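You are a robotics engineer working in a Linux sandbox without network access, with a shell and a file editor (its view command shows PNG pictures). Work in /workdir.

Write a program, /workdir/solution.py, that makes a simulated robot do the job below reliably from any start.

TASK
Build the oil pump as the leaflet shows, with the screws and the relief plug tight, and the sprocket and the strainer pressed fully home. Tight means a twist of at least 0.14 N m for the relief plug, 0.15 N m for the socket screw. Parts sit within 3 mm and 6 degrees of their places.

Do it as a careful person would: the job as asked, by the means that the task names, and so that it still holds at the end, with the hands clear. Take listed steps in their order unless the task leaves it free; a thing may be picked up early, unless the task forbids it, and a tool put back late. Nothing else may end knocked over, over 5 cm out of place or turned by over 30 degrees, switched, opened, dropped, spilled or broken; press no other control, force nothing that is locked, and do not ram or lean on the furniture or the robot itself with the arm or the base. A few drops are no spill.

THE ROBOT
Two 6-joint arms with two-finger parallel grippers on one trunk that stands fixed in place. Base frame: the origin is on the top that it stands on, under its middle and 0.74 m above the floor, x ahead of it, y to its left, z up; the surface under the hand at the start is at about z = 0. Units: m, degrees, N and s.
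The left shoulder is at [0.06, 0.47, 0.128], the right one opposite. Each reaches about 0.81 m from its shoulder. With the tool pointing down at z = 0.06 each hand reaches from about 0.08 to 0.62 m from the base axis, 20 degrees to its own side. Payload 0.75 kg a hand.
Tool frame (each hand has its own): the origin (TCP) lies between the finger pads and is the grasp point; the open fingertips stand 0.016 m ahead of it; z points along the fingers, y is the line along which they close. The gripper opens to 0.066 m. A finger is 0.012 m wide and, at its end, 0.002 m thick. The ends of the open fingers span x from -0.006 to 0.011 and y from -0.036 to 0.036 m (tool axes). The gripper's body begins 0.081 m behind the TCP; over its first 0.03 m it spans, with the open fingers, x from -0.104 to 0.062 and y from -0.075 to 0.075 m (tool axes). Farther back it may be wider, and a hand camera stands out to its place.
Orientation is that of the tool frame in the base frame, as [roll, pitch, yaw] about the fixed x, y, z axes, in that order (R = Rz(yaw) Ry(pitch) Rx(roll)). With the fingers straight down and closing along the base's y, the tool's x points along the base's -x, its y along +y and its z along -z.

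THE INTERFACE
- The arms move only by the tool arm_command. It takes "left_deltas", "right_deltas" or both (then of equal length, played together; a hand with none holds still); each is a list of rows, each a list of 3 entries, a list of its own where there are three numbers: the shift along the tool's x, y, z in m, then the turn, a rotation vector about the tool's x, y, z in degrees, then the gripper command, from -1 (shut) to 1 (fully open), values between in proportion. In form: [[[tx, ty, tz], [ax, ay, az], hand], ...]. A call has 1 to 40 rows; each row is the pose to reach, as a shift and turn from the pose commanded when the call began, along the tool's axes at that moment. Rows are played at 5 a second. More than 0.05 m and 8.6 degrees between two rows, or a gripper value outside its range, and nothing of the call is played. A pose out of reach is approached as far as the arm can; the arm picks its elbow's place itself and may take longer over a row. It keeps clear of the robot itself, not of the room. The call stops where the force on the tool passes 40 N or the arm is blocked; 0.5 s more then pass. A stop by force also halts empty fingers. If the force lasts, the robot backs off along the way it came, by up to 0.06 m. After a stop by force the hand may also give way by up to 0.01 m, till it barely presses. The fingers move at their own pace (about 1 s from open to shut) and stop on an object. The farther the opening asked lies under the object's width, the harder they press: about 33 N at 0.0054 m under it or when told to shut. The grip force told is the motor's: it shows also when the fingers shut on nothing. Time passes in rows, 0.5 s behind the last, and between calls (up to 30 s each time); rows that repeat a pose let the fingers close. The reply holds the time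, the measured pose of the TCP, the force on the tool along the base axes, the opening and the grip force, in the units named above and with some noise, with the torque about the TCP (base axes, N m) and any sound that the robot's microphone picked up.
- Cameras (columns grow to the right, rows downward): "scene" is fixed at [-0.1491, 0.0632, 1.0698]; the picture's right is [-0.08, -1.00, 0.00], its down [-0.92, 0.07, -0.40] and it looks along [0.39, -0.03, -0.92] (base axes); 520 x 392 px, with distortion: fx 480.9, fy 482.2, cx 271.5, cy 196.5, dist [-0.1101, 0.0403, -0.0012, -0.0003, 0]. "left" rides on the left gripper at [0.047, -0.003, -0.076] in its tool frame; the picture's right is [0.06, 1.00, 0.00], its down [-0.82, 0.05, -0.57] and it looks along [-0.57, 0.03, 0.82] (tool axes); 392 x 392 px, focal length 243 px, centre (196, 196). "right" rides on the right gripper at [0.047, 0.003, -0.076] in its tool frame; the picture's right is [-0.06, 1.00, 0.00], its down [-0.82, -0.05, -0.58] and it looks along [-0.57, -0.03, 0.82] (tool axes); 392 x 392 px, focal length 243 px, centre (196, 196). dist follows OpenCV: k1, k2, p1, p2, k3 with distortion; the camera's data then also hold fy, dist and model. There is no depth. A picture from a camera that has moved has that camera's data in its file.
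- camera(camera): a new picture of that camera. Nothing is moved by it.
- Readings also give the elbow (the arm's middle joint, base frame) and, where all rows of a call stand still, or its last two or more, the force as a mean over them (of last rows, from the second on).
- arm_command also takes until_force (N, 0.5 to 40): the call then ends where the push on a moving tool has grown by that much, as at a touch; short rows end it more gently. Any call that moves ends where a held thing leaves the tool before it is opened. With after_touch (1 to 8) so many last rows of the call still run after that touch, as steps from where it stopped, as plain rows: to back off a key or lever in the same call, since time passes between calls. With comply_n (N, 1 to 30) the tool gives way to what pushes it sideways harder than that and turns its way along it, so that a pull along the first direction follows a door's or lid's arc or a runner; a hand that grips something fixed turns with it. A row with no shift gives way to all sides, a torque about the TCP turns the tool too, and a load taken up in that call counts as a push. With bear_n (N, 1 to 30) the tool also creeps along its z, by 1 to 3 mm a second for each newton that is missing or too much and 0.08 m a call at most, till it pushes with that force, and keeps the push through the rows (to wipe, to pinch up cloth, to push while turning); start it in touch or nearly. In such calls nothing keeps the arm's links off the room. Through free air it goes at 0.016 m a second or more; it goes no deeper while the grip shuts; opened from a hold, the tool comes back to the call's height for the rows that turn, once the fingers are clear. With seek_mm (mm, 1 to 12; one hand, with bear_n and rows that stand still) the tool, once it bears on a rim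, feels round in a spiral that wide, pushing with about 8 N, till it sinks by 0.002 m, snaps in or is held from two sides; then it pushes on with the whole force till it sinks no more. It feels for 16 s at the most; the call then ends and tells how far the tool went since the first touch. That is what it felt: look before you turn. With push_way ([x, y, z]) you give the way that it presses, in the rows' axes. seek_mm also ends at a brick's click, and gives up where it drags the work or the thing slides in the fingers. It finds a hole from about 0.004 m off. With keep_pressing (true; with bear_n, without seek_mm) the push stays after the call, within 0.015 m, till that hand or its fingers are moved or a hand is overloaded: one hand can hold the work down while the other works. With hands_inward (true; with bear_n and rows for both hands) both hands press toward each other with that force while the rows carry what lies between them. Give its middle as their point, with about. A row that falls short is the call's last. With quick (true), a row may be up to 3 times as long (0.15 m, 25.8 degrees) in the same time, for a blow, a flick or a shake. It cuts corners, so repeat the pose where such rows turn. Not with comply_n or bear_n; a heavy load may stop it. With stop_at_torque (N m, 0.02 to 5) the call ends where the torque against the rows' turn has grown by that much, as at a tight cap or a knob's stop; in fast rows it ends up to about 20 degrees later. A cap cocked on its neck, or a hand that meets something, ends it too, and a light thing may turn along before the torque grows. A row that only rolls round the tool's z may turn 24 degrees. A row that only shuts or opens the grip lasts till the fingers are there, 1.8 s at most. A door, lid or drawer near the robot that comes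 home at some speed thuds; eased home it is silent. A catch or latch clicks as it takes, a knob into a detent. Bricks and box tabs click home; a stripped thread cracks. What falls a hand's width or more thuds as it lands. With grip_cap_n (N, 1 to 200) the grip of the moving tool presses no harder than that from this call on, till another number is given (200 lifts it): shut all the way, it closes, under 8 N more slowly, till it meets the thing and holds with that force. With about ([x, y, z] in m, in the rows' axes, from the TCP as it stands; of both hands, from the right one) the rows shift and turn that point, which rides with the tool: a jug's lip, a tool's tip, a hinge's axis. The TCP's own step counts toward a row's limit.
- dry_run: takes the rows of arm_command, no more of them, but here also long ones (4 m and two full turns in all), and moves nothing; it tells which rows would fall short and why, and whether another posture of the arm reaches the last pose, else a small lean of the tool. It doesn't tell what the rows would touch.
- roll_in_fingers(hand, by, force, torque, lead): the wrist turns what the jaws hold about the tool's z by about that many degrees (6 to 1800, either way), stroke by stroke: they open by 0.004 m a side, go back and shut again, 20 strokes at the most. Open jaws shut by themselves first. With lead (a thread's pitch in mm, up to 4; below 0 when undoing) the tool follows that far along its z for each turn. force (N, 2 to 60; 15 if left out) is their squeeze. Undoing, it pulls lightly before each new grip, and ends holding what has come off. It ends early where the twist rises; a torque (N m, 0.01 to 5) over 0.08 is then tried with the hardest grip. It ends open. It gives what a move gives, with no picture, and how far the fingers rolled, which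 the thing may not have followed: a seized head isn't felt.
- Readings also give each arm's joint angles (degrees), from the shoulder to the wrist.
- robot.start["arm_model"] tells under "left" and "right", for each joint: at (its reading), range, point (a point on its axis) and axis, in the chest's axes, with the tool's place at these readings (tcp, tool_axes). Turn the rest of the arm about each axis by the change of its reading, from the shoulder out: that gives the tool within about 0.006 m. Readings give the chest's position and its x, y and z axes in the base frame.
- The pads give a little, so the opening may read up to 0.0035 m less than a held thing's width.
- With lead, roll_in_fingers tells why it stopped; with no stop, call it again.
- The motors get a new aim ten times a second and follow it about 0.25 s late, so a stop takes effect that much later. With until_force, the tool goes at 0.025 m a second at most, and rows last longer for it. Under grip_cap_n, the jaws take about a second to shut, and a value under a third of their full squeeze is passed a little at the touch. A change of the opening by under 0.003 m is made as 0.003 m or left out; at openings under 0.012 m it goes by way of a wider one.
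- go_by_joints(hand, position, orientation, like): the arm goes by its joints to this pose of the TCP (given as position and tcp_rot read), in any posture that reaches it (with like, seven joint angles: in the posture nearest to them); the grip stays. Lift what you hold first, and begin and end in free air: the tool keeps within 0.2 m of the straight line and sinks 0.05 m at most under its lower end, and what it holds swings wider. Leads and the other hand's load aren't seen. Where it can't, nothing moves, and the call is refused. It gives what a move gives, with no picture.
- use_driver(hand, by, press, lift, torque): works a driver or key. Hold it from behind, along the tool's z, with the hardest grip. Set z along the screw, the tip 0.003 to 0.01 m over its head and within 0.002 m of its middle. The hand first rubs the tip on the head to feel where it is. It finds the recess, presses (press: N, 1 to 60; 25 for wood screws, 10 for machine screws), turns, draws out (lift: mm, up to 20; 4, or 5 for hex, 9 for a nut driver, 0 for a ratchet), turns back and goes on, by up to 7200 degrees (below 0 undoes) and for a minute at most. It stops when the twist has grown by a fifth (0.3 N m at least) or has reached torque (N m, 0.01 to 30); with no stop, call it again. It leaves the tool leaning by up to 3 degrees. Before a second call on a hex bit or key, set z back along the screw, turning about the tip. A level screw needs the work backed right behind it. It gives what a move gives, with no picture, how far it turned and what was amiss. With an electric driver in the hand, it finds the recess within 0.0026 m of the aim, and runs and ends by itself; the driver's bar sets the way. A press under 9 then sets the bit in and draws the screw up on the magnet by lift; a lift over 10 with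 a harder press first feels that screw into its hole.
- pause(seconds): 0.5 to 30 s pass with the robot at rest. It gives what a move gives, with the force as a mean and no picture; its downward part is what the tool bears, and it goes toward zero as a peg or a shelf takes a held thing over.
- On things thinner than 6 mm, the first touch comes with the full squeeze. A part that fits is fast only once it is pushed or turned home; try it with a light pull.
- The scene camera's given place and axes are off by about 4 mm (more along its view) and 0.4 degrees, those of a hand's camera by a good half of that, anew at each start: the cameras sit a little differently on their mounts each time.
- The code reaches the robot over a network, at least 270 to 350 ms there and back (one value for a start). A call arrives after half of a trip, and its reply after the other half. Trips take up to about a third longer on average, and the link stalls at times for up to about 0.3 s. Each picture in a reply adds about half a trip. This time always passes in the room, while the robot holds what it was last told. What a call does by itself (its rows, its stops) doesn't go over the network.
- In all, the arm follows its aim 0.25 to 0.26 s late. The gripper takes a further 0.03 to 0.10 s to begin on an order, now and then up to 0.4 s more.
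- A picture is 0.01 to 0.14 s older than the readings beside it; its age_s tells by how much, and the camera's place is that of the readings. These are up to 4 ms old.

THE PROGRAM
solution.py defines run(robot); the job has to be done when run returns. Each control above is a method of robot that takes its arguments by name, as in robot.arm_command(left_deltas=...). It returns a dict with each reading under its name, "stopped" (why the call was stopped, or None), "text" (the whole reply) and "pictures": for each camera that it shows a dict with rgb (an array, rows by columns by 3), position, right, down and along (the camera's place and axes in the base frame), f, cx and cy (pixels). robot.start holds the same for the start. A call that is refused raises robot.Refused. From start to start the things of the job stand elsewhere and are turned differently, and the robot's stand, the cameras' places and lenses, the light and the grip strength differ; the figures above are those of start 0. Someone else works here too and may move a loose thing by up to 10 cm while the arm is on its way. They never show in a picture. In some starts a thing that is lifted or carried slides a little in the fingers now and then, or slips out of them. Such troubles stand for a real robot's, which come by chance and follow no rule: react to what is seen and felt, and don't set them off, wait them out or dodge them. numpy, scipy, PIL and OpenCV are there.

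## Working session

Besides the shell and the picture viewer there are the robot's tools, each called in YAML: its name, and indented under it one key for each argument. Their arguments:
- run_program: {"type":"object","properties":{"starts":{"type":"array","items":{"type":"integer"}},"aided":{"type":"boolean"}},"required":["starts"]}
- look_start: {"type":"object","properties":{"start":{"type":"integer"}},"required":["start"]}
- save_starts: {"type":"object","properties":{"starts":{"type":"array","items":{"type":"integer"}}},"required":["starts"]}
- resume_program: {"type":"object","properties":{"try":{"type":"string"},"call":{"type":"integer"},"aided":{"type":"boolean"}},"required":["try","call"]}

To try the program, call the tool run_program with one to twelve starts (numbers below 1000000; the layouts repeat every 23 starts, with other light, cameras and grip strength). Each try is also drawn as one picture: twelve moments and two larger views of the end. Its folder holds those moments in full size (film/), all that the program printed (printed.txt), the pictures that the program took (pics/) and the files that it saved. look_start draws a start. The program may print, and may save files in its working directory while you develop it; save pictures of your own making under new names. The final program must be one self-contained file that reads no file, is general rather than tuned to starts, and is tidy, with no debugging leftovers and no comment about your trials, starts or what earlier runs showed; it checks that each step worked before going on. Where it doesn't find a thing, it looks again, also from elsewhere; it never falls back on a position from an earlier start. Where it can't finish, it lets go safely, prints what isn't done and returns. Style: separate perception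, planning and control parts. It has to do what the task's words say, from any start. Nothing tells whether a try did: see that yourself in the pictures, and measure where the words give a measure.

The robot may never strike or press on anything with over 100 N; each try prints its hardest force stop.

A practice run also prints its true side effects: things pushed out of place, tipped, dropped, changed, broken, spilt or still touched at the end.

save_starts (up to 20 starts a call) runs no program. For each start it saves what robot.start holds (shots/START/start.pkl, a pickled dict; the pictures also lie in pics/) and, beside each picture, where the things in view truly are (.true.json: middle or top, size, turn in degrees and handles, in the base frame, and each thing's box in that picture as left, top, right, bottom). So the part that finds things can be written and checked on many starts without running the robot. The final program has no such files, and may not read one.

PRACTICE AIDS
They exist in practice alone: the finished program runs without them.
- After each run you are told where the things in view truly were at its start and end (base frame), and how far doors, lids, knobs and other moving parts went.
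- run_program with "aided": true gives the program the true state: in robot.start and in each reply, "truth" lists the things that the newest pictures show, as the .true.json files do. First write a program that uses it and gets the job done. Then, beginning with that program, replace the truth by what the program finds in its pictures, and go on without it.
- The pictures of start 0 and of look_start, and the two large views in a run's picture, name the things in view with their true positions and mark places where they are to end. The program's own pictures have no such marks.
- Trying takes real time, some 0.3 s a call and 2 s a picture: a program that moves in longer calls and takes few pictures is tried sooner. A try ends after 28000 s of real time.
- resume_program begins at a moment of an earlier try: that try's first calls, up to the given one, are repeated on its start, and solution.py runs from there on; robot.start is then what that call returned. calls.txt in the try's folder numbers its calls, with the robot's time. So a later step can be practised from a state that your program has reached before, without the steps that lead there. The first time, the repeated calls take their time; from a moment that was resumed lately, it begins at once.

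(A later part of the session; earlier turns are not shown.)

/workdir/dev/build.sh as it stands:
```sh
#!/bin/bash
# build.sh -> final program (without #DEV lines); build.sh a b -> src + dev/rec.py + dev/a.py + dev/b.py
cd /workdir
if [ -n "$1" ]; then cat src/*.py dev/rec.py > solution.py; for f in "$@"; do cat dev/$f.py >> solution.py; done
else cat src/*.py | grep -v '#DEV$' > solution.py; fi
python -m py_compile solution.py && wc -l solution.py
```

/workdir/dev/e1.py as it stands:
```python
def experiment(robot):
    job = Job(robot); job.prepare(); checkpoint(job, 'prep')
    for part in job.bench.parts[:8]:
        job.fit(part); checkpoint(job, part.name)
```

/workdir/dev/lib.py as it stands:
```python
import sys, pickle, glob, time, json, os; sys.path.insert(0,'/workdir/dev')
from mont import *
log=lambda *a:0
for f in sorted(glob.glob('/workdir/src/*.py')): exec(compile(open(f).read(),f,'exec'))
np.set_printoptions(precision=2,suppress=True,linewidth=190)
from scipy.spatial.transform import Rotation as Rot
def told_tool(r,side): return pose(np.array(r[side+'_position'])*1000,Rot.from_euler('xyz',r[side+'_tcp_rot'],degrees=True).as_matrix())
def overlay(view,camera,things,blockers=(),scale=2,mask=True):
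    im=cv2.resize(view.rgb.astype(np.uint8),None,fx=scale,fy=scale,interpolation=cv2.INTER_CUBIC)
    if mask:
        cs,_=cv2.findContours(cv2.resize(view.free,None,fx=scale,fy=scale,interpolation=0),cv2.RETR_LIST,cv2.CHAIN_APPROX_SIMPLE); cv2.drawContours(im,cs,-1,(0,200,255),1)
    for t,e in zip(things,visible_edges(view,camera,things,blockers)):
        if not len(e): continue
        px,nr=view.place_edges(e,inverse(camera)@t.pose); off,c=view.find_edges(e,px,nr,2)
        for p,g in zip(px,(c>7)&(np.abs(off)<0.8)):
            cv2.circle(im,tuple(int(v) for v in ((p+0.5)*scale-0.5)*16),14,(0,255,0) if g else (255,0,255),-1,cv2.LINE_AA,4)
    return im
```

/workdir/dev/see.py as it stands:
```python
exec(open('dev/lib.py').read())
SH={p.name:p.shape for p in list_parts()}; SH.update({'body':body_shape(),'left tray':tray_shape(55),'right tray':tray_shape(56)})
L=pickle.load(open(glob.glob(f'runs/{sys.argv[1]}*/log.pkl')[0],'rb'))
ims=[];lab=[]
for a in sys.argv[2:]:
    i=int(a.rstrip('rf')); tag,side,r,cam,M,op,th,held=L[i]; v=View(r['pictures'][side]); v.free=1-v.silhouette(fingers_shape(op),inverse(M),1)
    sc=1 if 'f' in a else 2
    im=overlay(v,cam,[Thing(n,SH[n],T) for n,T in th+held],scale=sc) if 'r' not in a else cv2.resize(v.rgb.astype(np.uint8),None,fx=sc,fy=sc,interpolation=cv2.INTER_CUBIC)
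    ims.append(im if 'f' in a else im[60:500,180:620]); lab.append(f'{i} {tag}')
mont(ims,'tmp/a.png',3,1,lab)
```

run_program:
  starts: [10,3,8]
  aided: true

```text
start 10: the program ran to its end; ended at 38 s after 20 calls; force stops 0; side effects: none; picture: runs/026_start10/film.png
truly, at the start (base frame, m): idler pin middle [0.3, 0.295, 0.023], turned -90.0 degrees; drive gear middle [0.3, 0.349, 0.05], turned -90.0 degrees; idler gear middle [0.25, 0.49, 0.012], turned -119.0 degrees; relief piston middle [0.275, -0.104, 0.015], turned -90.0 degrees; relief spring middle [0.275, -0.14, 0.015], turned -90.0 degrees; pump cover middle [0.359, 0.479, 0.014], turned -105.0 degrees; shaft seal middle [0.049, -0.214, 0.005], turned -100.0 degrees; relief plug middle [0.225, -0.178, 0.019], turned -90.0 degrees; chain sprocket middle [0.368, -0.254, 0.009], turned -99.0 degrees; oil strainer middle [0.21, 0.35, 0.044], turned -90.0 degrees; socket screw middle [0.207, -0.14, 0.018], turned -90.0 degrees; socket screw middle [0.207, -0.104, 0.018], turned -90.0 degrees; socket screw middle [0.241, -0.14, 0.018], turned -90.0 degrees; socket screw middle [0.241, -0.104, 0.018], turned -90.0 degrees; hex key middle [0.307, -0.178, 0.07], turned -90.0 degrees; leaflet middle [0.526, 0.022, 0.133], turned -91.0 degrees
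truly, at the end (base frame, m): idler pin middle [0.3, 0.295, 0.023], turned -90.0 degrees; drive gear middle [0.3, 0.349, 0.05], turned -90.0 degrees; idler gear middle [0.25, 0.49, 0.012], turned -119.0 degrees; relief piston middle [0.275, -0.104, 0.015], turned -90.0 degrees; relief spring middle [0.275, -0.14, 0.015], turned -90.0 degrees; pump cover middle [0.359, 0.479, 0.014], turned -105.0 degrees; shaft seal middle [0.049, -0.214, 0.005], turned -100.0 degrees; relief plug middle [0.225, -0.178, 0.019], turned -90.0 degrees; chain sprocket middle [0.368, -0.254, 0.009], turned -99.0 degrees; oil strainer middle [0.21, 0.35, 0.044], turned -90.0 degrees; socket screw middle [0.207, -0.14, 0.018], turned -90.0 degrees; socket screw middle [0.207, -0.104, 0.018], turned -90.0 degrees; socket screw middle [0.241, -0.14, 0.018], turned -90.0 degrees; socket screw middle [0.241, -0.104, 0.018], turned -90.0 degrees; hex key middle [0.307, -0.178, 0.07], turned -90.0 degrees
~~~~~~~~~^^^^^
  File "solution.py", line 1526, in experiment
    job = Job(robot); job.prepare(); checkpoint(job, 'prep')
                      ~~~~~~~~~~~^^
  File "solution.py", line 1435, in prepare
    hand.travel(hand.viewpoint(apply(self.bench.body.pose, (0, 0, 40)), yaw * inward, pitch, distance))
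    ~~~~~~~~~~~^^^^^^^^^^^^^^^^^^^^^^^^^^^^^^^^^^^^^^^^^^^^^^^^^^^^^^^^^^^^^^^^^^^^^^^^^^^^^^^^^^^^^^^^
  File "solution.py", line 1276, in travel
    self.arm.follow(*self.planner.route(goal, load))
                     ~~~~~~~~~~~~~~~~~~^^^^^^^^^^^^
  File "solution.py", line 1208, in route
    raise Trouble(f"the {arm.side} arm can't reach")
<run_path>.Trouble: the right arm can't reach

start 3: the program ran to its end; ended at 743 s after 312 calls; force stops 0; side effects: op plug is still touched; picture: runs/026_start3/film.png
truly, at the start (base frame, m): drive gear middle [0.25, 0.349, 0.05], turned -90.0 degrees; relief piston middle [0.225, -0.104, 0.015], turned -90.0 degrees; relief spring middle [0.225, -0.14, 0.015], turned -90.0 degrees; pump cover middle [0.338, 0.475, 0.014], turned -105.0 degrees; shaft seal middle [0.082, -0.259, 0.005], turned -81.0 degrees; relief plug middle [0.175, -0.178, 0.019], turned -90.0 degrees; chain sprocket middle [0.243, -0.317, 0.009], turned -93.0 degrees; oil strainer middle [0.16, 0.35, 0.044], turned -90.0 degrees; socket screw middle [0.157, -0.14, 0.018], turned -90.0 degrees; socket screw middle [0.157, -0.104, 0.018], turned -90.0 degrees; socket screw middle [0.191, -0.14, 0.018], turned -90.0 degrees; socket screw middle [0.191, -0.104, 0.018], turned -90.0 degrees; leaflet middle [0.405, 0.022, 0.133], turned -88.0 degrees; hex key middle [0.257, -0.178, 0.07], turned -90.0 degrees
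truly, at the end (base frame, m): idler pin middle [0.205, 0.079, 0.033], turned -108.0 degrees; drive gear middle [0.205, 0.111, 0.06], turned -134.0 degrees; idler gear middle [0.205, 0.078, 0.04], turned -125.0 degrees; relief piston middle [0.208, 0.014, 0.07], turned 148.0 degrees; relief spring middle [0.212, 0.047, 0.058], turned -16.0 degrees; pump cover middle [0.338, 0.475, 0.014], turned -105.0 degrees; shaft seal middle [0.082, -0.259, 0.005], turned -81.0 degrees; dowel middle [0.236, 0.078, 0.057], turned -91.0 degrees; dowel middle [0.175, 0.111, 0.057], turned 147.0 degrees; relief plug middle [0.19, 0.024, 0.074], turned 137.0 degrees; chain sprocket middle [0.243, -0.317, 0.009], turned -93.0 degrees; oil strainer middle [0.16, 0.35, 0.044], turned -90.0 degrees; socket screw middle [0.157, -0.14, 0.018], turned -90.0 degrees; socket screw middle [0.157, -0.104, 0.018], turned -90.0 degrees; socket screw middle [0.191, -0.14, 0.018], turned -90.0 degrees; socket screw middle [0.191, -0.104, 0.018], turned -90.0 degrees
Traceback (most recent call last):
  File "solution.py", line 1521, in run
    try: experiment(rec)
         ~~~~~~~~~~^^^^^
  File "solution.py", line 1528, in experiment
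    job.fit(part); checkpoint(job, part.name)
    ~~~~~~~^^^^^^
  File "solution.py", line 1449, in fit
    hand.enter(mouth, turn, 1.2 if part.name == "relief plug" else 2.5)
    ~~~~~~~~~~^^^^^^^^^^^^^^^^^^^^^^^^^^^^^^^^^^^^^^^^^^^^^^^^^^^^^^^^^
  File "solution.py", line 1361, in enter
    raise Trouble(f"the {part.name} doesn't go in")
<run_path>.Trouble: the relief plug doesn't go in

start 8: the program ran to its end; ended at 548 s after 245 calls; force stops 0; side effects: none; picture: runs/026_start8/film.png
truly, at the start (base frame, m): idler pin middle [0.25, 0.245, 0.023], turned -90.0 degrees; drive gear middle [0.25, 0.3, 0.05], turned -90.0 degrees; idler gear middle [0.013, 0.303, 0.012], turned -94.0 degrees; relief piston middle [0.225, -0.154, 0.015], turned -90.0 degrees; relief spring middle [0.225, -0.19, 0.015], turned -90.0 degrees; pump cover middle [0.257, 0.43, 0.014], turned -87.0 degrees; shaft seal middle [0.017, -0.243, 0.005], turned -68.0 degrees; relief plug middle [0.175, -0.228, 0.019], turned -90.0 degrees; chain sprocket middle [0.069, -0.326, 0.009], turned -73.0 degrees; oil strainer middle [0.16, 0.3, 0.044], turned -90.0 degrees; hex key middle [0.257, -0.228, 0.07], turned -90.0 degrees; leaflet middle [0.416, 0.068, 0.133], turned -83.0 degrees
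truly, at the end (base frame, m): idler pin middle [0.205, 0.029, 0.033], turned -110.0 degrees; drive gear middle [0.205, 0.061, 0.06], turned -121.0 degrees; idler gear middle [0.205, 0.029, 0.04], turned -59.0 degrees; pump cover middle [0.257, 0.43, 0.014], turned -87.0 degrees; shaft seal middle [0.017, -0.243, 0.005], turned -68.0 degrees; dowel middle [0.236, 0.028, 0.057], turned -90.0 degrees; relief plug middle [0.205, -0.033, 0.072], turned -168.0 degrees; chain sprocket middle [0.069, -0.326, 0.009], turned -73.0 degrees; oil strainer middle [0.16, 0.3, 0.044], turned -90.0 degrees; hex key middle [0.257, -0.228, 0.07], turned -90.0 degrees; leaflet middle [0.416, 0.068, 0.133], turned -83.0 degrees
```

```bash
cd /workdir; cut -c1-200 runs/026_start8/log.txt | head -120
```

```text
   8     12 mount True
  10     14 mount True
  10     14     route 1 2.53
  12     19   look#0 (0.9, 1072) [-3.6  -2.82  0.46 -1.72 -0.08 -0.1 ] 
  12     19     route 1 2.51
  14     24   look#1 (0.86, 948) [ 0.1   0.36  0.44  0.19 -0.05 -0.05] 
  14     24     route 1 5.65
  18     34 mount True
  20     36 mount True
  20     36     route 1 1.34
  22     42   look#2 (0.84, 1085) [ 0.13  4.25  0.91  0.75 -2.58  2.06] 
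  22     42     route 1 1.03
  24     47   look#3 (0.81, 1049) [-0.23 -0.39  0.2  -0.2   0.14  0.18] 
  24     47 CHECKPOINT prep call 24
  24     47 idler pin left cost 0.0 hold [180.  -0. 120.] turn 345.0
  24     47     route 1 6.87
  25     53     route 1 4.8
  27     59   look#4 (0.58, 224) [-1.76  0.18 -0.53 -0.   -0.08 -0.  ] 
  29     62   look#5 (0.63, 174) [-0.02 -0.09 -0.05 -0.06  0.14 -0.08] 
  29     62     line_up 0 [ 0.39 -0.94  0.    0.12 -0.22 -0.09]
  30     64     line_up 0 [ 0.32 -0.37  0.    0.23 -0.05 -0.18]
  31     66   gripped idler pin 10.6 moved [ 0.14 -0.1   0.1   0.08  0.01 -0.  ]
  34     72     route 4 2.14
  36     77   look#6 (0.76, 280) [-0.41 -0.83 -0.08  0.1  -0.03 -0.01] true-believed [0.21 0.6  0.8 ] yaw -105.0 (-15.1) tilt 0 z [0.054, 0.091]
  36     77   grasp#7 0.45 5 [-0.25  0.   -0.06  0.01  0.06 -0.  ]
  38     80   look#8 (0.7, 230) [-0.3  -0.21  0.1   0.04 -0.01  0.03] true-believed [-0.12  0.55  0.55] yaw -105.0 (-15.1) tilt 0 z [0.031, 0.068]
  43     89     line_up 5 [ 0.01 -0.09  0.    0.08  0.05 -0.19]
  44     91   dipped 27.0 [-0.38  0.35 -1.91  0.51  0.19  0.19] F [-1.6  5.3 -1.8] open 10.6
  45    110     ! left {'bear_n': 6, 'seek_mm': 3} None the left tool went since the first touch: [0.0007, 0.0015, -0.0007]
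  46    111   sought 27.0 [ -0.14  -0.83 -13.56  -0.92   0.67  -2.97] F [-0.1  1.2  0. ] open 10.6
  48    114   lowered 16 [ 0.15 -0.59  0.88 -0.04 -0.14  0.09] F [-1.5  1.9 -2.1] open 10.6
  51    118   look#9 (0.75, 323) [ 0.1   0.08  0.07 -0.02  0.    0.06] 
  51    118       idler pin 0.0 0 [0. 0. 0. 0. 0. 0.] z 14.0 true-believed [0.  0.  0.5] yaw -109.0 (-14.9) tilt 0 z [0.014, 0.051]
  51    118 CHECKPOINT idler pin call 51
  51    118 drive gear left cost 0.0 hold [180.  -0. 135.] turn 330.0
  51    118     route 1 3.3
  53    123   look#10 (0.67, 287) [ 0.03 -0.61  0.26  0.12 -0.03 -0.09] 
  55    126   look#11 (0.64, 243) [ 0.04  0.2   0.07  0.03  0.07 -0.  ] 
  55    126     line_up 0 [-0.19 -0.2   0.    0.08 -0.17  0.23]
  56    129     line_up 0 [ 0.12 -0.35  0.   -0.09 -0.17  0.26]
  57    131   gripped drive gear 11.3 moved [ 0.31 -0.    0.11  0.    0.11  0.3 ]
  60    137     route 4 4.13
  62    142   look#12 (0.89, 398) [0.19 0.11 0.12 0.05 0.04 0.03] true-believed [ 0.01 -0.24 -0.51] yaw -120.0 (-30.1) tilt 1 z [0.063, 0.155]
  62    142   grasp#13 0.31 36 [ 2.3   1.59  0.09 -1.1   1.27  0.17]
  64    146   look#14 (0.85, 374) [-0.26 -0.39  0.08 -0.04  0.01 -0.01] true-believed [-0.7  -0.51 -0.72] yaw -120.0 (-29.9) tilt 0 z [0.041, 0.133]
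  69    155     line_up 5 [-0.15 -0.43  0.    0.2   0.03  0.8 ]
  70    157   dipped 38.5 [-0.65  1.25 -4.39  0.72  0.35 -0.81] F [-0.1  0.8 -2.9] open 11.3
  72    159   look#15 (0.8, 347) [-0.06  0.15  0.07  0.02  0.01  0.02] true-believed [ 0.13 -1.27 -0.02] yaw -120.0 (-30.0) tilt 1 z [0.028, 0.12]
  77    168     line_up 5 [ 0.07  0.01  0.   -0.01 -0.04  1.  ]
  78    170   dipped 27.0 [-0.57  1.38 -4.99  0.87  0.37 -1.  ] F [-1.9  4.4 -4.1] open 11.3
  80    173   lowered 16 [-0.72  1.46 -1.12  0.41  0.17 -0.08] F [-1.7  2.9 -4.4] open 11.3
  83    179   look#16 (0.91, 693) [ 0.17  0.02  0.21  0.01  0.01 -0.  ] 
  83    179       drive gear 0.89 176 [  0.11   0.13   1.38  -0.34  -0.12 -10.  ] z 15.38 true-believed [-0.03 -0.41 -1.38] yaw -120.0 (-40.1) tilt 0 z [0.014, 0.106]
  83    179 CHECKPOINT drive gear call 83
  83    179 idler gear left cost 0.0 hold [180.  -0. 150.] turn 300.08
  83    179     route 3 1.82
  85    185   look#17 (0.99, 179) [-1.11 -0.14 -0.24  0.06  0.02 -0.01] 
  85    185       idler gear 1.0 155 [-0.92 -1.39  0.01 -0.    0.01 -0.28] z 0.01 true-believed [ 0.92  1.39 -0.01] yaw -94.0 (-94.3) tilt 0 z [0.0, 0.024]
  87    188   look#18 (1.0, 155) [ 0.01 -0.01 -0.01 -0.01  0.   -0.  ] 
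  87    188       idler gear 1.0 155 [-0.51  0.01  0.    0.   -0.   -0.1 ] z 0.01 true-believed [ 1.43  1.38 -0.01] yaw -94.0 (-94.4) tilt 0 z [0.0, 0.024]
  88    190     line_up 1 [ 0.11  0.03  0.    0.   -0.06  0.23]
  91    196     line_up 2 [ 0.17 -0.25  0.   -0.09 -0.07  0.25]
  92    197   gripped idler gear 36.8 moved [-0.17  0.13  0.1   0.18 -0.11  0.5 ]
  95    203     route 9 2.56
  97    210   look#19 (0.78, 674) [ 0.49 -0.46  0.39 -0.21 -0.07  0.02] true-believed [ 1.11 -0.6   0.3 ] yaw -60.0 (-59.8) tilt 0 z [0.078, 0.102]
  97    210   grasp#20 0.78 107 [-0.38  0.31 -0.14  0.4  -0.1  -0.19]
  99    214   look#21 (0.79, 661) [-0.23  0.71  0.09  0.16  0.03  0.02] true-believed [-0.18  0.57  0.3 ] yaw -60.0 (-60.0) tilt 0 z [0.055, 0.079]
 106    226     line_up 7 [ 0.17 -0.29  0.    0.18  0.16  0.08]
 107    228   dipped 51.5 [-0.33 -0.09 -4.32  0.41  0.14  0.01] F [-1.   2.9 -2.4] open 36.8
 109    232   lowered 36.5 [-0.19 -0.94  0.38 -0.25 -0.01  0.02] F [ 1.7 -3.2  0.6] open 36.8
 112    236   look#22 (0.82, 897) [ 0.11  0.43 -0.18  0.07  0.08 -0.05] 
 112    236       idler gear 0.99 135 [ 0.21 -0.02  1.49  0.02  0.06  0.63] z 28.49 true-believed [-0.22  0.02 -0.49] yaw -59.0 (-59.3) tilt 0 z [0.028, 0.052]
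 112    236 CHECKPOINT idler gear call 112
 112    236 dowel 1 left cost 1.08 hold [180. -14. 120.] turn 225.0
 112    236     route 1 1.18
 114    241   look#23 (0.8, 269) [-0.17  0.81 -0.03  0.2  -0.11  0.02] 
 116    244   look#24 (0.71, 135) [ 0.17 -0.51 -0.04 -0.08 -0.02  0.05] 
 116    244     line_up 0 [ 0.17 -1.17  0.    0.16  0.05 -0.23]
 117    246     line_up 0 [-0.07  0.21  0.    0.04 -0.1   0.16]
 118    248   gripped dowel 1 6.7 moved [ 0.15 -0.04  0.14  0.    0.07  0.  ]
 121    254     route 3 1.24
 123    262   look#25 (0.86, 663) [ 1.23 -0.04  0.17 -0.1  -0.22  0.04] true-believed [-0.57 -0.32 -0.32] yaw 135.0 (-135.1) tilt 1 z [0.078, 0.102]
 123    262   grasp#26 1.0 3 [-0.37  0.   -0.1   0.    0.04  0.  ]
 125    265   look#27 (0.81, 518) [-0.01 -0.09 -0.09 -0.06 -0.02 -0.02] true-believed [-0.14 -0.03 -0.24] yaw 136.0 (-134.7) tilt 0 z [0.055, 0.079]
 133    279     line_up 8 [ 0.42  1.02  0.    0.38 -0.02  0.95]
 134    281   dipped 51.5 [-0.06 -0.69 -0.67  0.15  0.08 -0.93] F [-0.8  1.5  4.7] open 6.7
 135    298     ! left {'bear_n': 6, 'seek_mm': 3, 'push_way': [-0.23916374990913622, 0.004066660593415122, 0.9709707323091764]} None the left tool went since the first touch: [0.0009, 0.0005, -0.0065
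 136    300   sought 51.5 [ 0.73 -0.26 -7.32 -0.08  0.18 -1.21] F [ 0.1 -1.2  1.1] open 6.7
 139    304   lowered 41.3 [ 3.19 -1.04 -2.67 -1.09 -0.06 -1.33] F [ 0.4 -1.2  0.9] open 6.7
 142    308   look#28 (0.83, 633) [ 0.03  0.3  -0.22  0.02  0.03 -0.02] 
 142    308       dowel 1 0.61 14 [ 0.14 -0.11 -1.36  0.    0.06  0.01] z 39.94 true-believed [0.85 0.11 5.06] yaw 130.0 (-136.3) tilt 5 z [0.044, 0.069]
 142    308 CHECKPOINT dowel 1 call 142
 142    308 dowel 2 left cost 0.0 hold [180.  -0. 120.] turn 0.0
 142    308     route 3 1.46
 144    316   look#29 (0.87, 211) [ 0.1   0.24 -0.18 -0.04  0.02  0.1 ] 
 146    319   look#30 (0.81, 167) [-0.13 -0.16 -0.01 -0.04  0.02  0.01] 
 147    322     line_up 1 [ 0.07  0.4   0.    0.2  -0.01  0.01]
 149    326     line_up 1 [ 0.04  0.76  0.    0.43 -0.21 -0.21]
 150    327   gripped dowel 2 6.7 moved [-0.03 -0.45  0.    0.2  -0.    0.08]
 153    333     route 4 1.32
 155    338   look#31 (0.83, 501) [-0.48  1.32  0.69 -0.13 -0.07 -0.03] true-believed [-0.44 -1.23 -0.79] yaw -89.0 (0.1) tilt 1 z [0.078, 0.102]
 155    338   grasp#32 1.0 3 [-0.29 -0.   -0.08 -0.    0.02 -0.  ]
 157    342   look#33 (0.84, 435) [ 0.15 -0.24  0.07 -0.05 -0.02 -0.  ] true-believed [ 0.03 -0.71 -0.52] yaw -90.0 (0.1) tilt 1 z [0.056, 0.08]
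 161    349     line_up 4 [-0.39 -0.11  0.    0.33 -0.09 -0.21]
 162    351   dipped 51.5 [ 0.48 -0.3  -0.49 -0.1   0.28  0.27] F [ 1.3 -3.5  5.6] open 6.7
 163    369     ! left {'bear_n': 6, 'seek_mm': 3} None the left tool went since the first touch: [0.0003, -0.0004, -0.0067]
 164    370   sought 51.5 [ 0.55 -1.23 -7.21 -0.83  0.13  0.66] F [ 2.3 -4.2  2.2] open 6.7
 167    374   lowered 41.3 [ 1.94 -3.43 -0.26 -2.2  -0.35  0.78] F [-0.7  0.7 -2.7] open 6.7
 170    379   look#34 (0.89, 496) [-0.25  0.17  0.01  0.05 -0.   -0.08] 
 170    379       dowel 2 0.43 10 [ 0.03 -0.03  0.89  0.    0.03  0.  ] z 42.19 true-believed [-0.04 -0.97  2.81] yaw -90.0 (0.8) tilt 5 z [0.044, 0.069]
 170    379 CHECKPOINT dowel 2 call 170
 170    379 relief piston right cost 1.72 hold [180.  -0. 135.] turn 120.0
 170    379     route 1 4.89
 171    386     route 1 7.29
 173    391   look#35 (0.76, 244) [-2.09  2.16 -0.31 -0.04  0.16  0.23] 
 175    394   look#36 (0.79, 143) [ 0.22 -0.32 -0.06  0.05 -0.06  0.06] 
 175    394     line_up 0 [-0.06  1.61  0.   -0.01  0.11 -0.12]
 177    399     line_up 1 [ 0.15 -0.33  0.   -0.18  0.21 -0.19]
 178    400   gripped relief piston 12.4 moved [ 0.46 -0.2  -0.09  0.08  0.09 -0.01]
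 181    406     route 1 1.27
```

```bash
cd /workdir && ls -l --time-style=full-iso solution.py runs/026_start*/rec.pkl | cut -c30-; grep -h '^F' runs/013_start10/log.txt | cut -c1-190; grep -E 'dipped|sought|lowered|!|gripped|cost|      [a-z]' runs/026_start8/log.txt | tail -n +33 | cut -c1-190
```

```text
8363 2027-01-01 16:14:18.423116114 +0000 runs/026_start10/rec.pkl
8715 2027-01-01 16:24:32.843142029 +0000 runs/026_start3/rec.pkl
7022 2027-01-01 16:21:07.031133348 +0000 runs/026_start8/rec.pkl
5825 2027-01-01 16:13:18.317584368 +0000 solution.py
F 5 [0.51 0.33 0.87] [-0.01  0.59  0.11] [-0.9 -0.9  2.8] lead [-0.    0.42  0.36 -0.06 -0.09 -0.01] tau [ 0.47 -1.2  -0.91  0.28 -0.1   0.02] 
F 10 [0.51 0.32 0.86] [-0.04  0.58  0.11] [ 0.3 -3.1  8.6] lead [-0.    0.9   0.64 -0.19 -0.07  0.  ] tau [ 0.43 -3.56 -3.11  0.17 -0.4  -0.02] 
F 10 [0.53 0.31 0.87] [-0.1   0.57  0.08] [ 0.5 -3.6 11. ] lead [ 0.01  0.92  0.61 -0.21 -0.03  0.05] tau [ 0.4  -4.4  -3.75  0.19 -0.33  0.03] 
F 20 [0.68 0.37 0.9 ] [-0.16  0.32  0.08] [ 0.1 -2.6 17.6] lead [-0.09  1.86  1.18 -0.15 -0.01 -0.18] tau [ 0.35 -7.34 -5.45  0.35 -0.39  0.05] 
F 20 [0.68 0.37 0.9 ] [-0.16  0.32  0.08] [ 0.8 -1.3 19. ] lead [ 0.    1.76  1.33 -0.3  -0.19  0.  ] tau [-0.14 -7.84 -5.52  0.12 -0.19  0.06] 
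F 30 [0.73 0.45 0.83] [-0.13  0.    0.08] [ 0.  -3.7 32.7] lead [-0.14  2.71  1.88 -0.12 -0.13 -0.29] tau [  0.59 -13.15  -9.36   0.43  -0.1    0.03] 
F 30 [0.74 0.53 0.83] [-0.19 -0.03  0.08] [ 1.  -5.7 32.6] lead [ 0.    2.7   1.9  -0.27 -0.16 -0.  ] tau [  0.56 -13.23 -10.07   0.42  -0.54   0.03] 
F 35 [0.78 0.51 0.86] [-0.2  -0.25  0.08] [ 1.  -4.5 35.8] lead [-0.1   3.14  2.25 -0.1  -0.18 -0.19] tau [  0.36 -14.51 -10.6    0.31  -0.36   0.03] 
F 35 [1.79 1.35 1.03] [-0.15 -0.15  0.16] [-0.1  0.1 -0.2] lead [ 0.21  3.1   2.34 -0.26 -0.39  0.16] tau [ 0.05  0.12  0.13 -0.08  0.05 -0.03] stops so far: 1, the hardest at 40 N stopped i
F 5 [0.4  0.19 2.81] [ 0.16  0.05 -0.21] [0.3 0.8 4.5] lead [0.02 0.6  0.47 0.   0.52 0.04] tau [-0.04 -2.67 -1.96 -0.   -0.61  0.01] 
F 10 [0.55 0.28 2.77] [ 0.23  0.21 -0.25] [ 2.5  7.8 10. ] lead [ 0.08  1.19  0.92 -0.1   1.19  0.13] tau [-0.04 -5.97 -5.84 -0.13 -2.19 -0.04] 
F 10 [0.55 0.28 2.76] [ 0.24  0.26 -0.31] [1.1 8.8 8.5] lead [ 0.01  1.21  0.9   0.05  1.16 -0.02] tau [ 0.91 -5.19 -5.49  0.11 -2.21 -0.08] 
F 20 [ 0.1  -0.66  2.65] [-0.14  0.36 -0.38] [ 1.5  8.9 15.2] lead [-0.03  2.36  1.97  0.18  1.81 -0.06] tau [ 0.73 -9.37 -8.37  0.08 -3.18 -0.09] 
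F 20 [ 0.02 -0.79  2.66] [-0.21  0.37 -0.39] [ 2.  10.4 14.3] lead [-0.01  2.4   1.84  0.2   2.18 -0.  ] tau [ 0.63 -8.95 -8.49  0.13 -3.39  0.  ] 
F 30 [ 0.05 -1.66  2.44] [-0.42  0.53 -0.66] [ 5.4 16.5 23.2] lead [ 0.03  3.6   2.74  0.24  3.12 -0.2 ] tau [ -0.11 -14.38 -13.7   -0.27  -5.4   -0.1 ] 
F 30 [-0.16 -2.55  2.56] [-0.72  0.55 -0.94] [ 4.  17.  23.2] lead [-0.06  3.61  2.79  0.45  2.96 -0.35] tau [  0.77 -14.37 -13.71  -0.08  -5.4   -0.16] 
F 35 [-0.33 -3.38  2.45] [-0.98  0.79 -1.44] [ 6.6 20.1 28.4] lead [ 0.    4.15  3.29  0.4   3.41 -0.45] tau [ -0.18 -17.47 -16.61  -0.23  -6.46  -0.05] 
F 35 [-0.41 -3.71  2.45] [-1.08  0.84 -1.55] [ 5.7 21.  27.4] lead [-0.    4.2   3.15  0.41  3.66 -0.06] tau [  0.43 -16.93 -16.4   -0.03  -6.49  -0.04] 
F 0 [-0.84 -4.67  2.71] [-1.19  1.08 -1.6 ] [0.8 4.7 5. ] lead [ 0.06  0.11 -0.1  -0.25 -0.18  0.1 ] tau [ 0.32 -2.64 -2.72  0.05 -0.83 -0.  ] 
 167    374   lowered 41.3 [ 1.94 -3.43 -0.26 -2.2  -0.35  0.78] F [-0.7  0.7 -2.7] open 6.7
 170    379       dowel 2 0.43 10 [ 0.03 -0.03  0.89  0.    0.03  0.  ] z 42.19 true-believed [-0.04 -0.97  2.81] yaw -90.0 (0.8) tilt 5 z [0.044, 0.069]
 170    379 relief piston right cost 1.72 hold [180.  -0. 135.] turn 120.0
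 178    400   gripped relief piston 12.4 moved [ 0.46 -0.2  -0.09  0.08  0.09 -0.01]
 188    422   dipped 63.5 [-0.36 -0.12 -3.63 -0.62  0.62 -0.14] F [-1.9 -3.  -1. ] open 12.2
 190    425   lowered 49 [ 0.14  0.21  1.32 -0.03 -0.14  0.  ] F [1.4 3.7 0. ] open 12.4
 193    430       relief piston 0.0 0 [0. 0. 0. 0. 0. 0.] z 14.0 true-believed [0. 0. 0.] yaw 30.0 (120.0) tilt 0 z [0.014, 0.036]
 193    430 relief spring right cost 3.04 hold [180.  14. 180.] turn 75.0
 199    446   gripped relief spring 11.5 moved [-0.44  0.18  0.17 -0.05 -0.19  0.11]
 215    478   dipped 63.5 [-0.77 -0.78 -3.34 -0.96  0.46  0.41] F [0.8 2.8 0.3] open 11.5
 217    481   lowered 50 [-0.2  -0.36  1.32  0.05  0.17  0.02] F [-0.4 -0.7 -1.4] open 11.5
 220    485       relief spring 0.0 0 [0. 0. 0. 0. 0. 0.] z 36.0 true-believed [-1.   0.   0.5] yaw -14.0 (75.0) tilt 0 z [0.036, 0.057]
 220    485 relief plug right cost 1.01 hold [180. -14.  30.] turn 225.0
 227    500   gripped relief plug 23.0 moved [ 0.06  0.12  0.02 -0.05  0.01  0.01]
 237    521   dipped 63.5 [ 0.37  0.33 -0.96 -0.41  0.22 -0.39] F [-1.9 -3.9  2.7] open 23.0
 238    538     ! right {'bear_n': 6, 'seek_mm': 3, 'push_way': [-0.25000386987530887, -0.0005046502718002805, 0.9682447058339504]} None the right tool went since the first touch: [0.0, -0.0
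 239    540   sought 63.5 [ 0.49  0.54 -1.75  0.16 -0.61 -2.67] F [0.2 1.5 0.8] open 23.0
 242    543   lowered 62 [ 0.5   0.55 -0.25  0.19 -0.62 -2.67] F [ 0.   1.2 -0.3] open 23.0
 245    547       relief plug 0.52 25 [ 0.1   0.23  1.15 -0.07  0.03 -0.03] z 63.15 true-believed [-0.1  -0.24 -0.65] yaw -168.0 (-137.7) tilt 0 z [0.062, 0.082]
```

```bash
cd /workdir && grep -E 'dipped|sought|lowered|!|gripped|cost|      [a-z]|true-b' runs/026_start3/log.txt | grep -A200 'relief piston right' | cut -c1-200 | head -50;  grep -E 'dipped|sought|lowered|      dow' runs/026_start3/log.txt | head -20 | cut -c1-150
```

```text
 176    390 relief piston right cost 1.73 hold [180.  -0. 150.] turn 105.0
 196    432   gripped relief piston 12.4 moved [ 0.03 -0.98 -0.13  0.28  0.05  0.03]
 201    444   look#37 (0.88, 455) [-0.21  0.17  0.71 -0.03 -0.06  0.08] true-believed [ 0.8  -0.3   0.17] yaw 15.0 (104.9) tilt 4 z [0.094, 0.118]
 203    448   look#39 (0.84, 435) [ 0.16 -0.05 -0.09 -0.04  0.02 -0.02] true-believed [ 1.04 -0.37 -0.43] yaw 15.0 (104.9) tilt 4 z [0.073, 0.096]
 212    464   dipped 63.5 [ 0.3   0.33  3.07 -0.27  0.15  0.12] F [-1.9 -5.8 -1.1] open 12.4
 213    482     ! right {'bear_n': 6, 'seek_mm': 3} None the right tool went since the first touch: [-0.0004, -0.0015, -0.0058]
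 214    483   sought 63.5 [ 0.31  1.86 -5.05  0.53  0.21 -0.22] F [ 0.9  1.7 -1.6] open 12.6
 216    487   lowered 49 [ 1.08  2.68  9.37  1.21 -0.52 -0.03] F [0.7 4.  0. ] open 12.6
 219    491       relief piston 0.0 0 [0. 0. 0. 0. 0. 0.] z 14.0 true-believed [-1. -3. 45.] yaw -7.0 (105.0) tilt 74 z [0.057, 0.082]
 219    491 relief spring right cost 3.04 hold [180.  14. 180.] turn 75.0
 225    507   gripped relief spring 11.4 moved [ 0.11 -0.   -0.02 -0.    0.02 -0.03]
 230    520   look#43 (0.85, 368) [ 0.16 -0.18  0.39 -0.07 -0.05 -0.02] true-believed [0.2  0.46 0.14] yaw -15.0 (75.3) tilt 2 z [0.093, 0.115]
 232    523   look#45 (0.79, 348) [-0.06 -0.    0.02 -0.01 -0.02 -0.01] true-believed [-0.59 -0.91  0.91] yaw -14.0 (75.1) tilt 9 z [0.075, 0.099]
 241    541   dipped 63.5 [ 0.21  3.69  5.44  0.36 -0.28 -0.1 ] F [0.6 3.3 4.3] open 11.2
 242    553     ! right {'bear_n': 6, 'seek_mm': 3, 'push_way': [0.2506678021707283, -0.00022738685316353667, 0.96807313837856]} stopped in row 2 (right hand): it sank and bears again, or is held from
 243    554   sought 63.5 [ 0.71  6.69 -2.62  0.93 -0.4  -0.17] F [ 0.2  0.6 -2. ] open 11.6
 245    558   lowered 50 [ 0.56  8.28  9.1   2.1  -0.56  0.28] F [ 0.2  2.3 -1. ] open 11.6
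 248    562       relief spring 0.0 0 [0. 0. 0. 0. 0. 0.] z 36.0 true-believed [ 7.  30.  11.5] yaw -16.0 (75.3) tilt 90 z [0.051, 0.065]
 248    562 relief plug right cost 1.01 hold [180. -14.  30.] turn 165.0
 255    578   gripped relief plug 22.8 moved [ 0.05  0.2   0.21 -0.06  0.01 -0.1 ]
 260    592   look#49 (0.86, 481) [-0.15 -0.65  0.55  0.23  0.02  0.02] true-believed [-0.27  0.47 -0.2 ] yaw 135.0 (165.1) tilt 1 z [0.095, 0.116]
 262    595   look#51 (0.82, 363) [ 0.04 -0.04 -0.04  0.08 -0.07 -0.01] true-believed [-0.08  0.24 -0.02] yaw 135.0 (164.9) tilt 2 z [0.076, 0.097]
 271    614   dipped 63.5 [-3.34  8.25  9.85  1.38 -0.31 -0.15] F [1.5 7.5 6.8] open 22.8
 272    625     ! right {'bear_n': 6, 'seek_mm': 3, 'push_way': [-0.23889920346211357, -0.02468197724058954, 0.9707306375018058]} stopped in row 2 (right hand): it sank and bears again, or is held fro
 273    626   sought 63.5 [-6.84 12.49  3.75  2.06 -0.33  0.23] F [-0.4 -0.8 -3.6] open 22.8
 275    628   look#52 (0.88, 297) [-0.13  0.01 -0.07  0.05 -0.03  0.  ] true-believed [0.01 0.07 0.58] yaw 136.0 (165.8) tilt 0 z [0.071, 0.091]
 284    646   dipped 63.5 [-15.98   4.73   2.4   -0.31   0.81   1.74] F [-3.3 -4.1 -1.4] open 22.8
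 285    664     ! right {'bear_n': 6, 'seek_mm': 3, 'push_way': [-0.2645393289834532, -0.0013809609493444118, 0.9643739090040957]} None the right tool went since the first touch: [0.0009, 0.003, -0.00
 286    665   sought 63.5 [-14.34  11.12   0.56   0.38   0.46   1.91] F [3.8 9.6 3.1] open 22.8
 288    668   look#53 (0.89, 297) [-0.12 -0.11 -0.07  0.02 -0.02  0.  ] true-believed [ 0.69 -0.22  0.56] yaw 136.0 (165.9) tilt 1 z [0.069, 0.089]
 297    686   dipped 63.5 [-16.22   4.42   0.95  -0.07   0.5    0.33] F [-2.9 -5.9 -1.2] open 22.8
 298    704     ! right {'bear_n': 6, 'seek_mm': 3, 'push_way': [-0.2584040620927188, -0.003849389627183037, 0.9660292557130348]} None the right tool went since the first touch: [0.001, 0.002, 0.0001]
 299    705   sought 63.5 [-15.38   8.38   0.63   1.47   0.02   0.44] F [-0.9 -5.6 -3.3] open 22.8
 301    707   look#54 (0.88, 323) [-0.02 -0.01  0.07  0.02  0.01  0.  ] true-believed [0.15 0.12 0.88] yaw 135.0 (165.7) tilt 1 z [0.074, 0.094]
 310    724   dipped 63.5 [-13.83   4.38   3.56   0.11   0.59   2.26] F [ -4.6 -10.4  -0.7] open 22.8
 311    742     ! right {'bear_n': 6, 'seek_mm': 3, 'push_way': [-0.2590049490294549, -0.007396343714790678, 0.9658476745729122]} None the right tool went since the first touch: [-0.0002, -0.0012, -0.
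 312    743   sought 63.5 [-15.66   5.71   1.15   0.91   0.49   2.  ] F [-1.1 -3.6 -3.3] open 22.8
  46     97   dipped 27.0 [-0.31 -0.15 -3.83  0.84  0.34  0.15] F [-0.3 -0.2 -1.9] open 10.6
  48    100   lowered 16 [ 0.12 -0.04  0.05  0.07  0.03 -0.  ] F [-1.3  1.4 -0.9] open 10.6
  74    151   dipped 38.5 [ 0.24  1.35 -4.4   0.99  0.84  0.23] F [-1.2  1.8 -4.8] open 11.2
  81    163   dipped 27.0 [-0.11  1.96 -5.37  0.81  1.07  1.43] F [ 1.2 -2.6 -2.1] open 11.2
  83    166   lowered 16 [ 0.11  1.16 -1.49  0.33  0.2   0.36] F [-0.9 -2.5 -1.5] open 11.2
 109    221   dipped 51.5 [ 3.88  0.17  0.1  -0.42 -0.13  0.48] F [-2.1  7.1  2.7] open 36.8
 111    237   sought 51.5 [  0.12   0.19 -15.34  -0.79   1.78   0.09] F [-0.3 -3.   1.9] open 36.8
 113    240   lowered 36.5 [ 0.51 -0.86  1.39 -0.18  0.12  0.06] F [-1.  -2.8 -0.4] open 36.8
 144    299   dipped 51.5 [-0.18  0.08 -1.69  0.56  0.72 -1.05] F [0.1 4.7 1.5] open 6.8
 146    318   sought 51.5 [ 0.19 -0.75 -7.06  0.85  0.6   0.74] F [ 0.4  1.2 -1.4] open 6.8
 149    322   lowered 41.3 [ 2.42 -0.11 -4.19  0.44  0.25  0.85] F [-0.6 -0.3 -3. ] open 6.8
 152    326       dowel 1 0.41 9 [ 0.24 -0.41 -0.47  0.13  0.08  0.05] z 40.83 true-believed [0.74 0.44 4.17] yaw 147.0 (-119.1) tilt 4 z [0.045, 0.06
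 168    363   dipped 51.5 [ 0.2   0.19 -0.63  0.71  0.17  0.11] F [-1.3  4.2  0.4] open 6.8
 170    381   sought 51.5 [ 0.83 -1.54 -7.71  0.75  0.09  0.38] F [-1.5  2.7 -2.1] open 6.8
 173    385   lowered 41.3 [ 3.01 -5.04 -3.41 -0.43 -0.44  0.39] F [-0.6  1.8 -3.4] open 6.8
 176    390       dowel 2 0.52 12 [-0.49 -0.38  0.06  0.11 -0.14  0.04] z 41.36 true-believed [ 0.52 -0.6   3.64] yaw -91.0 (0.4) tilt 5 z [0.044, 0.0
 212    464   dipped 63.5 [ 0.3   0.33  3.07 -0.27  0.15  0.12] F [-1.9 -5.8 -1.1] open 12.4
 214    483   sought 63.5 [ 0.31  1.86 -5.05  0.53  0.21 -0.22] F [ 0.9  1.7 -1.6] open 12.6
 216    487   lowered 49 [ 1.08  2.68  9.37  1.21 -0.52 -0.03] F [0.7 4.  0. ] open 12.6
 241    541   dipped 63.5 [ 0.21  3.69  5.44  0.36 -0.28 -0.1 ] F [0.6 3.3 4.3] open 11.2
```

```bash
cd /workdir && sed -n '/relief piston right/,/CHECKPOINT relief piston/p' runs/026_start3/log.txt | cut -c1-170; python dev/see.py 026_start3 35f 36f 37f 39f 40f 46f
```

```text
 176    390 relief piston right cost 1.73 hold [180.  -0. 150.] turn 105.0
 176    390     route 1 5.68
 177    397     route 1 7.21
 179    402   look#35 (0.87, 283) [ 0.64  1.93 -0.83  0.01  0.19  0.05] 
 181    406   look#36 (0.87, 209) [-0.32 -0.16  0.11 -0.03 -0.01 -0.04] 
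 189    420     line_up 8 [ 0.02  0.68  0.   -0.47 -0.   -0.18]
 195    430     line_up 5 [-1.29  0.25 -2.64  0.19 -0.22 -0.01]
 196    432   gripped relief piston 12.4 moved [ 0.03 -0.98 -0.13  0.28  0.05  0.03]
 199    438     route 1 1.13
 201    444   look#37 (0.88, 455) [-0.21  0.17  0.71 -0.03 -0.06  0.08] true-believed [ 0.8  -0.3   0.17] yaw 15.0 (104.9) tilt 4 z [0.094, 0.118]
 201    444   grasp#38 0.33 4 [-0.14  0.02 -0.02  0.01  0.05 -0.  ]
 203    448   look#39 (0.84, 435) [ 0.16 -0.05 -0.09 -0.04  0.02 -0.02] true-believed [ 1.04 -0.37 -0.43] yaw 15.0 (104.9) tilt 4 z [0.073, 0.096]
 211    462     line_up 8 [-0.26 -0.3  -3.97 -0.08 -0.08 -0.05]
 212    464   dipped 63.5 [ 0.3   0.33  3.07 -0.27  0.15  0.12] F [-1.9 -5.8 -1.1] open 12.4
 213    482     ! right {'bear_n': 6, 'seek_mm': 3} None the right tool went since the first touch: [-0.0004, -0.0015, -0.0058]
 214    483   sought 63.5 [ 0.31  1.86 -5.05  0.53  0.21 -0.22] F [ 0.9  1.7 -1.6] open 12.6
 216    487   lowered 49 [ 1.08  2.68  9.37  1.21 -0.52 -0.03] F [0.7 4.  0. ] open 12.6
 219    491   look#40 (0.82, 557) [-0.2   0.09  0.21  0.02  0.13 -0.  ] 
 219    491       relief piston 0.0 0 [0. 0. 0. 0. 0. 0.] z 14.0 true-believed [-1. -3. 45.] yaw -7.0 (105.0) tilt 74 z [0.057, 0.082]
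 219    491 CHECKPOINT relief piston call 219
```

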